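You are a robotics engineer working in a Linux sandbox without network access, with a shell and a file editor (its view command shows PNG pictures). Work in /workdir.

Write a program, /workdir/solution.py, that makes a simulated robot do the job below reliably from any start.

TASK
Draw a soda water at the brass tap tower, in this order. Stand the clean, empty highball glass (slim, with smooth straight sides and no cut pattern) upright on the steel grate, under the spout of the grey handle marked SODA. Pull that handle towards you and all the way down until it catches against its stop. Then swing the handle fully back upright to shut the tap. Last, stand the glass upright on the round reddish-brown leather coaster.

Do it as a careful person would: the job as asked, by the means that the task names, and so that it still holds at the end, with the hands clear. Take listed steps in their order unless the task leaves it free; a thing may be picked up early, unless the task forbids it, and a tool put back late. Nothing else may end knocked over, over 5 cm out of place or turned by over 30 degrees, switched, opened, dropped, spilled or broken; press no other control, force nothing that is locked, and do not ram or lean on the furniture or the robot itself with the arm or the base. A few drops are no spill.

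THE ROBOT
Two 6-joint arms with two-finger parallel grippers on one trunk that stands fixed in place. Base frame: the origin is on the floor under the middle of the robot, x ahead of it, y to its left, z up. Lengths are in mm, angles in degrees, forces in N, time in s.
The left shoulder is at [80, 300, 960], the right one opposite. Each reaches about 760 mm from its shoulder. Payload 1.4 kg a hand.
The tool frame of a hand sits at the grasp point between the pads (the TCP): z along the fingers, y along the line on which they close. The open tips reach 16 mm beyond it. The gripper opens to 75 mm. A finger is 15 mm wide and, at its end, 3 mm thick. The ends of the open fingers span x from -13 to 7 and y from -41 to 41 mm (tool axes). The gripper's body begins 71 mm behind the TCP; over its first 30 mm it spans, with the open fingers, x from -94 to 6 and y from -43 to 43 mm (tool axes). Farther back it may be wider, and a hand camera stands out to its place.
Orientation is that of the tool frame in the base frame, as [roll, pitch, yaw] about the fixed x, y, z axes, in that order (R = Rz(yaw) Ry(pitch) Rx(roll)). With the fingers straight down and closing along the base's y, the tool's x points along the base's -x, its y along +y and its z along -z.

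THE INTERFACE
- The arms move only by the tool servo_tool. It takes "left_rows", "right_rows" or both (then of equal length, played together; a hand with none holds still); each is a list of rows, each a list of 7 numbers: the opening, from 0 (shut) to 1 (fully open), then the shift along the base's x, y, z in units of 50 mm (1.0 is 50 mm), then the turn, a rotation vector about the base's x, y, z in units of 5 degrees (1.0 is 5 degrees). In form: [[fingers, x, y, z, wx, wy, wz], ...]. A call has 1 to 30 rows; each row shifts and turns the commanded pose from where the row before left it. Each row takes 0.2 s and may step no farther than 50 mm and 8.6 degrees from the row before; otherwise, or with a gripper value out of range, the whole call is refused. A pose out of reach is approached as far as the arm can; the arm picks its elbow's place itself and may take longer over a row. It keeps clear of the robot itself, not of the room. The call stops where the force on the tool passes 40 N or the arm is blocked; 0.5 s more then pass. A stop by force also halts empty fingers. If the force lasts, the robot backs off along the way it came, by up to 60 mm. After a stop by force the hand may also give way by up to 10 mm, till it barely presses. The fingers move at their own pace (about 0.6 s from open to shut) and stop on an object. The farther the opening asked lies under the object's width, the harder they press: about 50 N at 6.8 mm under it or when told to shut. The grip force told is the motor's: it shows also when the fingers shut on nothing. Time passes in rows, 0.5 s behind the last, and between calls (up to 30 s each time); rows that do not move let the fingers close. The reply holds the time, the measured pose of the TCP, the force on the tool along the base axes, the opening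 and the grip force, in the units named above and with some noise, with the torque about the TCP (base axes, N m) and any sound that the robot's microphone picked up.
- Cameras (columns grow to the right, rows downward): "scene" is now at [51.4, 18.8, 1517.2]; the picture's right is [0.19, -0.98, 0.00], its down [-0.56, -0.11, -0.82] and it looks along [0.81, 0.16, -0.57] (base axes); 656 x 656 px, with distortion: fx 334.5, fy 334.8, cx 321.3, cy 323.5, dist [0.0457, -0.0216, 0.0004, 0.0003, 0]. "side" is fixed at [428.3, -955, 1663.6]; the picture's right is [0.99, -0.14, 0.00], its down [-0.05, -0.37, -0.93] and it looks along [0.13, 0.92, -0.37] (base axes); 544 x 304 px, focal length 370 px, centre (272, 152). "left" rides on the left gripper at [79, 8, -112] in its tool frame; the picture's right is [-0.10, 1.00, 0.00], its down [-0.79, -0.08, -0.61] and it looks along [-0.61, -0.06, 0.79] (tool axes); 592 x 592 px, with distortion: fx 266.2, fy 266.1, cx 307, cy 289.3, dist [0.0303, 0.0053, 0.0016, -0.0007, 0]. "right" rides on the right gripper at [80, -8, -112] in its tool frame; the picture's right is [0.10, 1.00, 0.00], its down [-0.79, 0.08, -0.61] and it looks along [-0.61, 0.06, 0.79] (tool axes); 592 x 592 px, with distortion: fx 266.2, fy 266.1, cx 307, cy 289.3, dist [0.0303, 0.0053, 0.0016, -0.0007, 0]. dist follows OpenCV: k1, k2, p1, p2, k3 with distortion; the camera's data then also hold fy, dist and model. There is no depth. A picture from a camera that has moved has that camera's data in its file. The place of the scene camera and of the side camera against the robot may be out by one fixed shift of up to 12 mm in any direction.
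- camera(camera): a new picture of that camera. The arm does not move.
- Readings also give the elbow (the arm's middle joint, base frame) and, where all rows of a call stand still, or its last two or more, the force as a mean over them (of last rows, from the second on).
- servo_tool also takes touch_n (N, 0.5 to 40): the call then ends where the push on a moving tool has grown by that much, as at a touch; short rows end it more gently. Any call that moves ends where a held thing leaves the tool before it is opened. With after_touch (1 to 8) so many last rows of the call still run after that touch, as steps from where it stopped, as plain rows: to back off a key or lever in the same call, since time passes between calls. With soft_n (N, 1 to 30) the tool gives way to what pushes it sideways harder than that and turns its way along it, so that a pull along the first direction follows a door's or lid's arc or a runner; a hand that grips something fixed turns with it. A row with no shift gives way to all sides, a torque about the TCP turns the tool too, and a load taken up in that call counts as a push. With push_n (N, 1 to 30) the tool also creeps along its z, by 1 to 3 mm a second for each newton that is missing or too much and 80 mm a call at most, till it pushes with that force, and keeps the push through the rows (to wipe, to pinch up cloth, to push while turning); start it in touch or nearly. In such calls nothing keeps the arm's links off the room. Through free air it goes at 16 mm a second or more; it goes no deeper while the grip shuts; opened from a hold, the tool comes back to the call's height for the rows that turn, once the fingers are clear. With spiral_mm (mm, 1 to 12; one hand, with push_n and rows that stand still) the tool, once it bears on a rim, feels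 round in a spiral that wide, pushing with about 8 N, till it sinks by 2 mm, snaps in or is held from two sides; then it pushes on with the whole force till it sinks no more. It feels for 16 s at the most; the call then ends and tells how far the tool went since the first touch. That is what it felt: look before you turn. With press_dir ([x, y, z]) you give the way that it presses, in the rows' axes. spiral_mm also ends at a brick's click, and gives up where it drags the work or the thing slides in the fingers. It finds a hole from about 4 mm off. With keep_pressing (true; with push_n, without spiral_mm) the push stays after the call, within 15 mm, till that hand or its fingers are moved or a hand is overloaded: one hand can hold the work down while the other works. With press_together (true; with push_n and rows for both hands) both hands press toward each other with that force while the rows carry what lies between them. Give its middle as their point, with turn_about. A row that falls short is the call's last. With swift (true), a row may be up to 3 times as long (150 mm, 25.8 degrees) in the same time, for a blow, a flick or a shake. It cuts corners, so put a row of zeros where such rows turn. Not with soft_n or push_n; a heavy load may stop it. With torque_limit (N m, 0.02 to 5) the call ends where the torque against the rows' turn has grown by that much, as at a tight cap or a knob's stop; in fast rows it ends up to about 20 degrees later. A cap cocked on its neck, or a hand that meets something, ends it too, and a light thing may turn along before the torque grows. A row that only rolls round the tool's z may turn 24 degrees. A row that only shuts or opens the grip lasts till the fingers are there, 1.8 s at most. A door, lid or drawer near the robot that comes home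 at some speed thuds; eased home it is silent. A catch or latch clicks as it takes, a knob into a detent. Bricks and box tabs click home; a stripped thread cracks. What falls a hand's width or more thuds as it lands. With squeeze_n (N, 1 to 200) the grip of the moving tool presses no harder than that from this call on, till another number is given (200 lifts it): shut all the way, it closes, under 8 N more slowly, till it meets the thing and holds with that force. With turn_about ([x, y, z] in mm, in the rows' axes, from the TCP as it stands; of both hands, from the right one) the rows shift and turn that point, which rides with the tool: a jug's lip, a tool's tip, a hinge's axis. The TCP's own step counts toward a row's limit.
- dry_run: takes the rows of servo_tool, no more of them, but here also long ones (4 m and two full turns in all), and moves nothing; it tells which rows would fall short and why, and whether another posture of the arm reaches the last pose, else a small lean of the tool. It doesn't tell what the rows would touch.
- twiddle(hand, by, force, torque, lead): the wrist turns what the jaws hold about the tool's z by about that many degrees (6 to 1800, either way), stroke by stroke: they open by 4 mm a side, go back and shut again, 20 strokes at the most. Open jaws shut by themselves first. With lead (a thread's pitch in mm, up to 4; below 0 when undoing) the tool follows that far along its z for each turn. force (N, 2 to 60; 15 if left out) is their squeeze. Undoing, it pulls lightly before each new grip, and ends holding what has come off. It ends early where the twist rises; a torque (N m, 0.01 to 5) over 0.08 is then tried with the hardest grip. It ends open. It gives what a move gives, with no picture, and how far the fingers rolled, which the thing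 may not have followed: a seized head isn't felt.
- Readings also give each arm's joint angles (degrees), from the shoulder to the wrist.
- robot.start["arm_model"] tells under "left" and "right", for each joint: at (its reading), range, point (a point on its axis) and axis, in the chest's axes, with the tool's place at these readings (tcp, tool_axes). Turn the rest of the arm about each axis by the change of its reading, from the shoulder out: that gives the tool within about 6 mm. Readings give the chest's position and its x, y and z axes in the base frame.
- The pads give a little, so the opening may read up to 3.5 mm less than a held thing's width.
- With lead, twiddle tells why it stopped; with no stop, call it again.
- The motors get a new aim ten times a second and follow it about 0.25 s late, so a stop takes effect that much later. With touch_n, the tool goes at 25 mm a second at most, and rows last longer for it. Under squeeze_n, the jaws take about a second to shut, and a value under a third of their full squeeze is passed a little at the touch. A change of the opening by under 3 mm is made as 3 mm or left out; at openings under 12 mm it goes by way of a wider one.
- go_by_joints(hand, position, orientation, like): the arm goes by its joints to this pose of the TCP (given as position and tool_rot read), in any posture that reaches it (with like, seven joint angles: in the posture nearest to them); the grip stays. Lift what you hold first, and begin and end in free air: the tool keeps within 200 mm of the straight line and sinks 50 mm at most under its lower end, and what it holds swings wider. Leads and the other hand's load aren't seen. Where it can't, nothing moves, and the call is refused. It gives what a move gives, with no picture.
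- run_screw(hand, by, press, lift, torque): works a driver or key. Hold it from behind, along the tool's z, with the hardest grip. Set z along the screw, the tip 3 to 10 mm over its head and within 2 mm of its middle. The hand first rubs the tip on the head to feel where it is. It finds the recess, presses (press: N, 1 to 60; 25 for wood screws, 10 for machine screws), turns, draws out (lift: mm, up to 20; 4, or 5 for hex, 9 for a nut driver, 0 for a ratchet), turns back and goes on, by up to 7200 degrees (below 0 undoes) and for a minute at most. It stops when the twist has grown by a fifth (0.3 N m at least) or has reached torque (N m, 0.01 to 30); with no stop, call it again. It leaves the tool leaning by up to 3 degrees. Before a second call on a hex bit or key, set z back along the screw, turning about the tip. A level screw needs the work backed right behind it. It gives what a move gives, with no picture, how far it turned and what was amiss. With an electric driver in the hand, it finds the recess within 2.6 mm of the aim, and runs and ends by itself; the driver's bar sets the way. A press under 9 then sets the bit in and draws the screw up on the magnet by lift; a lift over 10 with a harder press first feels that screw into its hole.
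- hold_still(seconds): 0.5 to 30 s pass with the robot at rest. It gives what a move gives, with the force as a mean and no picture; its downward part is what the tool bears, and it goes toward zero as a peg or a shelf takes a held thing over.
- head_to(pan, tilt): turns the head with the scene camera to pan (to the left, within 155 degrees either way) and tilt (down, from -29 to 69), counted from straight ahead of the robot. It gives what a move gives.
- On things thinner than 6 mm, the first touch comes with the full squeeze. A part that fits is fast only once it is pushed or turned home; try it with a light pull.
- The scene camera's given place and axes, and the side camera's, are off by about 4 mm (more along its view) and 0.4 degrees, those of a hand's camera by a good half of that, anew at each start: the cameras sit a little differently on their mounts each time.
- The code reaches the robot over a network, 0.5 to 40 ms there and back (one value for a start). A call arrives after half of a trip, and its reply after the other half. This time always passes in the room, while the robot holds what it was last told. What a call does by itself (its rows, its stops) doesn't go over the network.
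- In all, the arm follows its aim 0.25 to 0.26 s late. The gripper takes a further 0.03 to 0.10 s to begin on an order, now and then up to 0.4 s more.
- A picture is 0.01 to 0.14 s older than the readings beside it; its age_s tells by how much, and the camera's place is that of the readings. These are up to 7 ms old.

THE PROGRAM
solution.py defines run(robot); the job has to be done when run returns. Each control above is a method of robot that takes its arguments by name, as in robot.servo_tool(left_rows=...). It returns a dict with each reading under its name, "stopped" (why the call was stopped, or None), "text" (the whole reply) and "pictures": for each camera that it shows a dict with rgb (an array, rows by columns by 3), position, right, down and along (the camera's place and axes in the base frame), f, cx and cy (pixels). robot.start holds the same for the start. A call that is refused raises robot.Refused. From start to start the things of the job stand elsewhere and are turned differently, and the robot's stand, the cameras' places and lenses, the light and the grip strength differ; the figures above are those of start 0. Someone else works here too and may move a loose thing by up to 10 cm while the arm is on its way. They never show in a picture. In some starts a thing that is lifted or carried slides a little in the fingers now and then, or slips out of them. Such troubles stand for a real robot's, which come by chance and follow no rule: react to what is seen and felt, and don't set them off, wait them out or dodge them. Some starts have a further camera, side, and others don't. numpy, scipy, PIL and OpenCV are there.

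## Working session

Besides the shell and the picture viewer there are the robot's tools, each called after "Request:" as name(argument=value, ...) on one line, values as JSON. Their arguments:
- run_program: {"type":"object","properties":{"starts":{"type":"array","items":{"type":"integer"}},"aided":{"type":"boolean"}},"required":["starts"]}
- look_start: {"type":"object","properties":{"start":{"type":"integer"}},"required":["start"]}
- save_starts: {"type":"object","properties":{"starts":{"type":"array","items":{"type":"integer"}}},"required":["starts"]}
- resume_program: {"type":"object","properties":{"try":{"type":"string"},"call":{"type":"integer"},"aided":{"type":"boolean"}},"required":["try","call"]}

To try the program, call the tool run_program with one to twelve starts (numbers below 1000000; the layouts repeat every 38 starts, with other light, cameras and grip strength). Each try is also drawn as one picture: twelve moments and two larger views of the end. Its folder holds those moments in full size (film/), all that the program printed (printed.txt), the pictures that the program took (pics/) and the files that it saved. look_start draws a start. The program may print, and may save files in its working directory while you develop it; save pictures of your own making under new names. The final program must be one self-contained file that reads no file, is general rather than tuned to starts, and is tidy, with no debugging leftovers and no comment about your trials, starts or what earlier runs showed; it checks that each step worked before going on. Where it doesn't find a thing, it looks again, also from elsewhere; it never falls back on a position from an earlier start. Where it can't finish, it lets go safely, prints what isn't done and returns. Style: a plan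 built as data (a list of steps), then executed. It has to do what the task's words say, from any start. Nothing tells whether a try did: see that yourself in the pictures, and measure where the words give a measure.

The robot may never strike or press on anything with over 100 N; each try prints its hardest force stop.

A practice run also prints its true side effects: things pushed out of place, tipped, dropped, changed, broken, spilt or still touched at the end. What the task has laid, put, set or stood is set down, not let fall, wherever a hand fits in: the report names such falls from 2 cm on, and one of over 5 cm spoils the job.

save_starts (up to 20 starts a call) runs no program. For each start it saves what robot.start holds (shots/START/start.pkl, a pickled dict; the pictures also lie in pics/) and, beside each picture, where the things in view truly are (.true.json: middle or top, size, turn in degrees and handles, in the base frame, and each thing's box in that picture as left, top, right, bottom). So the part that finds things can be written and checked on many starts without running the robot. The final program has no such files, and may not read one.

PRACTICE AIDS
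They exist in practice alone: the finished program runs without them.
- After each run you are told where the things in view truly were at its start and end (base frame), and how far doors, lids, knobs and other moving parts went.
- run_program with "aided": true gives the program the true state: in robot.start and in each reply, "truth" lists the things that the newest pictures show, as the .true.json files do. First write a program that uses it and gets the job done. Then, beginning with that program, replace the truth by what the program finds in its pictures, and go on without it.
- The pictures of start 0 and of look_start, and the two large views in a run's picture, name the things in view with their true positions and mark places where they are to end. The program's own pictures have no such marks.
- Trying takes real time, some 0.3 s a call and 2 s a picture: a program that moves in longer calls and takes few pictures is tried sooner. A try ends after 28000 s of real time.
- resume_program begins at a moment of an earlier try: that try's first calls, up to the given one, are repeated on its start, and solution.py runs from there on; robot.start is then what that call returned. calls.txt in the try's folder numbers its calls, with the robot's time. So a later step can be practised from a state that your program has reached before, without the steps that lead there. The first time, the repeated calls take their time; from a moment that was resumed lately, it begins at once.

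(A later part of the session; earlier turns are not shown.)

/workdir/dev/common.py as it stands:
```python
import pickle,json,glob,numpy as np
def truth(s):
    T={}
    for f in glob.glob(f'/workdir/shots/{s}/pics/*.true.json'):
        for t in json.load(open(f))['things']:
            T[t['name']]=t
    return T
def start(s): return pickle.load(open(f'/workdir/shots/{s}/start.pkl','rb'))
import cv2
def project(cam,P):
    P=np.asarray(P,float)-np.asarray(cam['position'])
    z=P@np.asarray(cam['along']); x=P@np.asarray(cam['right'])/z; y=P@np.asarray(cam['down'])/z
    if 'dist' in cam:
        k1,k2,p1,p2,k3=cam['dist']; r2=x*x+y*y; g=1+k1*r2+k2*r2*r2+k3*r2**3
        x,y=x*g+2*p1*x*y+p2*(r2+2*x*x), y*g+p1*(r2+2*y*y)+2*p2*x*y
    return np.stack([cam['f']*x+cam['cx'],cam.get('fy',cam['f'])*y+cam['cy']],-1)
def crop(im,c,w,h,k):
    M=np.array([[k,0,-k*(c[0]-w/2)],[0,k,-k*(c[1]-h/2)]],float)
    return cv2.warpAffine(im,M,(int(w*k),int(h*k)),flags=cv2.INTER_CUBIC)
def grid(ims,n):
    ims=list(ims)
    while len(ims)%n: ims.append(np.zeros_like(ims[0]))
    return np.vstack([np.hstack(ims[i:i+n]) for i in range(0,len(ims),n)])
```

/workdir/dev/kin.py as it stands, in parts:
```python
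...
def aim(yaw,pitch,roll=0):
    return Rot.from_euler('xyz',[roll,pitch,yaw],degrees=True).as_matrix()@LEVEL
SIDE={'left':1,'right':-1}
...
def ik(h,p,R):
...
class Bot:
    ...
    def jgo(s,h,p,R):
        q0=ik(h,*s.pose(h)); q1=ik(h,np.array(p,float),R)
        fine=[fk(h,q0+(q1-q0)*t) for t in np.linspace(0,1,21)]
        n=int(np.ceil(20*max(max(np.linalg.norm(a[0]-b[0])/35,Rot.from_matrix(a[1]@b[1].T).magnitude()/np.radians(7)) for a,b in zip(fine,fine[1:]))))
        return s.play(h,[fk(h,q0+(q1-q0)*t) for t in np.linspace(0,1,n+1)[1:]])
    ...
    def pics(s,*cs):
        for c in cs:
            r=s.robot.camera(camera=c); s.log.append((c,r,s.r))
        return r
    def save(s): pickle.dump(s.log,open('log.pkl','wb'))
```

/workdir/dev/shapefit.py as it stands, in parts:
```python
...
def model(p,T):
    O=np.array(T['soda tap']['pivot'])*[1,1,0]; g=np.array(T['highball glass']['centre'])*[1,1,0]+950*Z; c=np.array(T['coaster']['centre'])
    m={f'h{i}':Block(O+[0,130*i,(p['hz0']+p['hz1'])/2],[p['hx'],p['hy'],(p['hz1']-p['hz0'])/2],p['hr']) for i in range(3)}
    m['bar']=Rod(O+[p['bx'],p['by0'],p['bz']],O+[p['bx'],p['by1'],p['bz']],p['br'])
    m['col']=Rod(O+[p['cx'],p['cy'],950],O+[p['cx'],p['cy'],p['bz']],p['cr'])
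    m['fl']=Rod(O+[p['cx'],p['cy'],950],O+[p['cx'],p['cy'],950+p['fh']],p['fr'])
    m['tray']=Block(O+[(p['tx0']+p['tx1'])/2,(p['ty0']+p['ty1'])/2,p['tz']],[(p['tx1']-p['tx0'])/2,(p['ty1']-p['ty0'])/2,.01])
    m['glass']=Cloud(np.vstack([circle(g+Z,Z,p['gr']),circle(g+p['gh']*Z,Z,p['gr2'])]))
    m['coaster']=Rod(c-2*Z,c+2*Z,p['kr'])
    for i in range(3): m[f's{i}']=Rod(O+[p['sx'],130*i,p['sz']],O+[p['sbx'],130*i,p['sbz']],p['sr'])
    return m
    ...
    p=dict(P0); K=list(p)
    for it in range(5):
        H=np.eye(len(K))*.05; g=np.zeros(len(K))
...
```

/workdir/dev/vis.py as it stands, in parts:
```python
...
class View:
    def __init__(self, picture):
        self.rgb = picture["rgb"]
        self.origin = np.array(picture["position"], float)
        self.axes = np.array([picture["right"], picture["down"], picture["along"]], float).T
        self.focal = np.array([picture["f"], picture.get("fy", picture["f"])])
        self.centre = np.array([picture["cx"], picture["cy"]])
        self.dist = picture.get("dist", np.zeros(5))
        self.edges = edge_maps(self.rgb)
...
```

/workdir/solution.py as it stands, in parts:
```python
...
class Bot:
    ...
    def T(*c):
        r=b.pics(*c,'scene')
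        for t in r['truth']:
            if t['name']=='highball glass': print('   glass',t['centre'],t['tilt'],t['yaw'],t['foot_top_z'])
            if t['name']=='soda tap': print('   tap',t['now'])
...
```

View /workdir/dev/m.png

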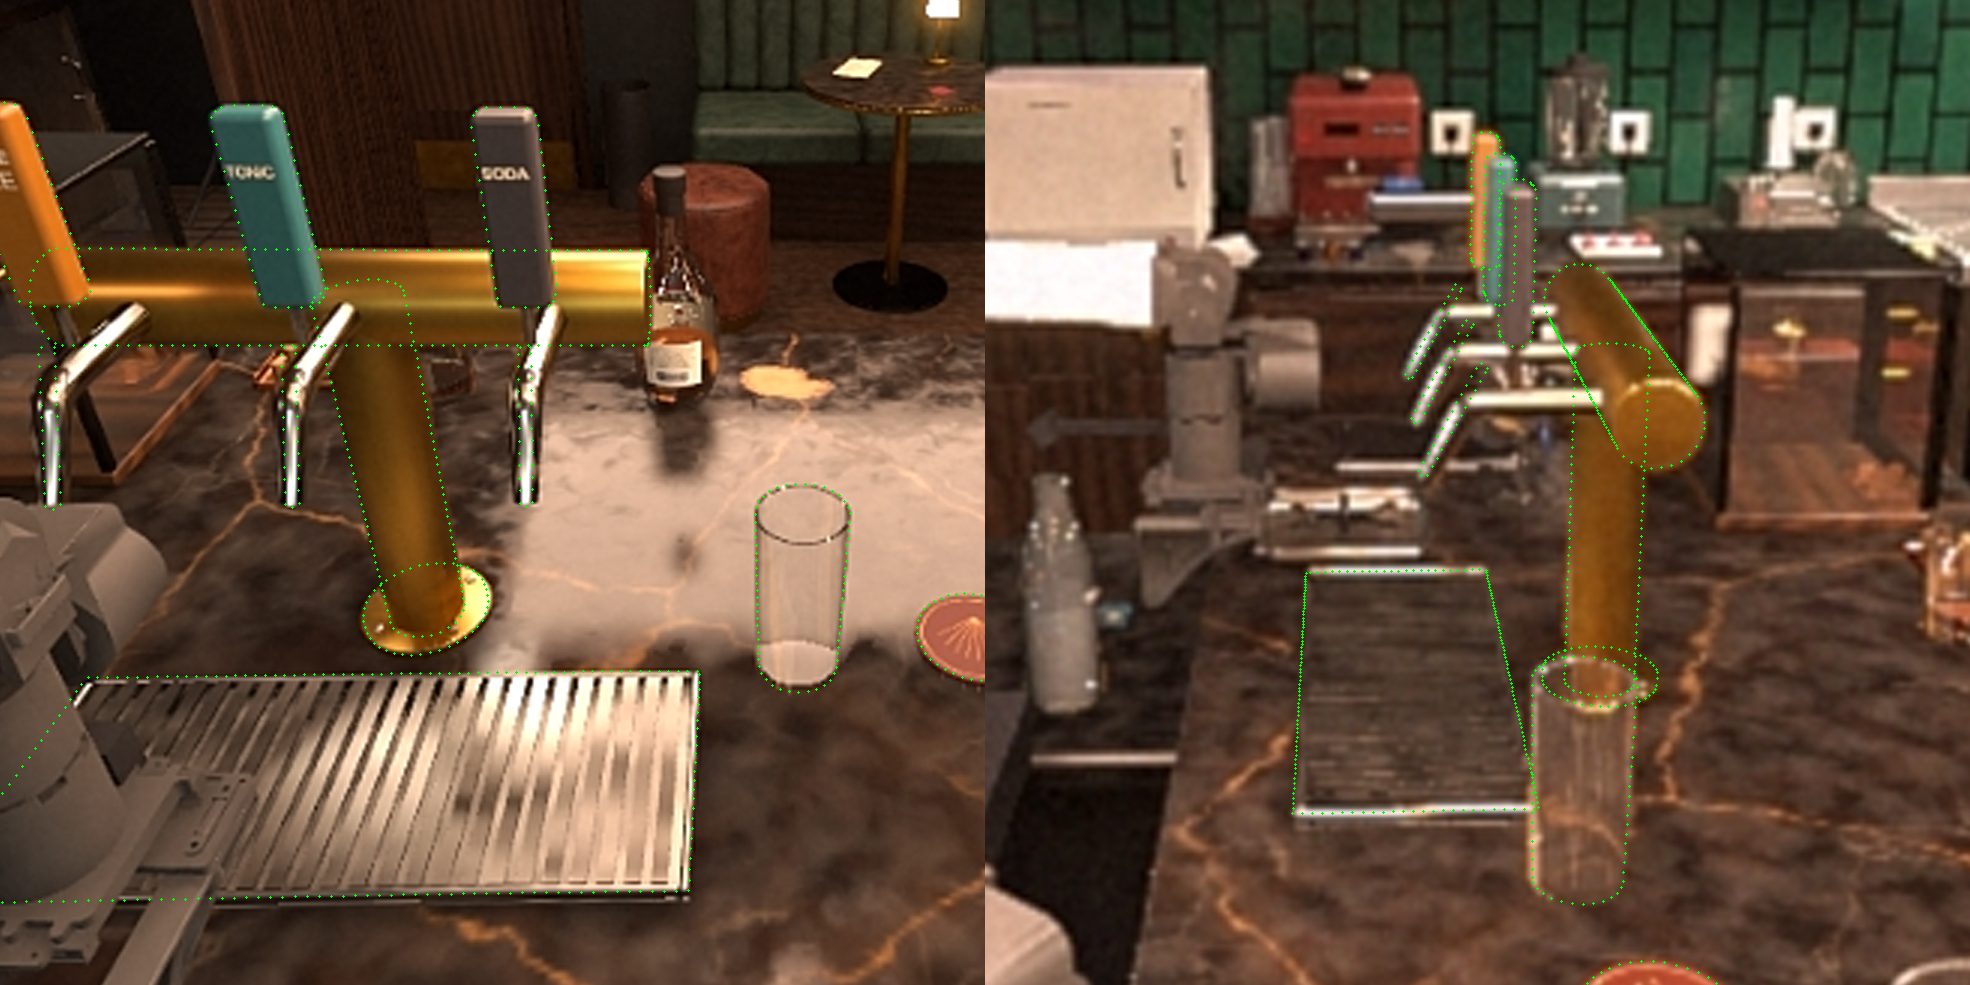

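```bash
cd /workdir/dev; sed -i 's/self.centre = np.array(\[picture\["cx"\], picture\["cy"\]\])/& - 0.5/' vis.py
python3 - <<'E'
s=open('shapefit.py').read()
import re
s=re.sub(r"P0=dict\(.*\)","P0=dict(hx=11,hy=16,hh=55,hr=6,bx=90,bz=1228,br=31,bh=190,cr=28.5,fr=47,fh=8,tx0=-156,tx1=15,ty0=-91,ty1=351,gr=30,gr2=32.5,gh=145,kr=45)",s)
s=s.replace("(p['hz0']+p['hz1'])/2","1324").replace("(p['hz1']-p['hz0'])/2","p['hh']").replace("p['by0']","130-p['bh']").replace("p['by1']","130+p['bh']").replace("p['cx']","p['bx']").replace("p['cy']","130").replace("p['tz']","962")
s=re.sub(r"    for i in range\(3\): m\[f's.*\n","",s).replace("for it in range(5)","for it in range(4)")
open('shapefit.py','w').write(s)
E
(python3 shapefit.py > shapefit.out 2>&1 &)
cd ..; cat dev/kin.py > solution.py; cat >> solution.py <<'E'
def run(robot):
    b=Bot(robot); T={t['name']:t for t in robot.start['truth']}
    p=np.array(T['soda tap']['pivot'])*[1,1,0]; g=np.array(T['highball glass']['centre'])*[1,1,0]; Z=np.array([0,0,1.])
    b.r=robot.head_to(pan=5,tilt=40); b.pics('scene','scene')
    def rad(h,t):
        d=(t-[60,300*SIDE[h],0]); return d/np.linalg.norm(d),np.degrees(np.arctan2(d[1],d[0])),np.linalg.norm(d)
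    def at(h,t,back,z,pit,line=False):
        u,y,d=rad(h,t); P=t-u*min(max(back,d-660),d-330)+z*Z
        if ik(h,P,aim(y,pit)) is None: print('skip'); return
        (b.line if line else b.jgo)(h,P,aim(y,pit)); b.pics(h)
    s=p-[70,0,0]
    at('right',g,200,1150,20); at('right',g,110,1055,20); at('right',g,70,1055,20,True); at('right',g,200,1200,20)
    at('right',s,250,1230,15); at('right',s,120,1230,0); at('right',np.array([600,-250,0.]),200,1230,20)
    at('left',s,200,1150,20); at('left',s,100,1075,20); at('left',s,30,1075,20,True); at('left',s,200,1150,20)
    b.jgo('left',p+[-150,0,1340],aim(0,-5)); b.pics('left')
    b.jgo('left',p+[-60,0,1350],aim(0,-18)); b.pics('left','scene')
    b.save()
E
```

```text
(no output)
```

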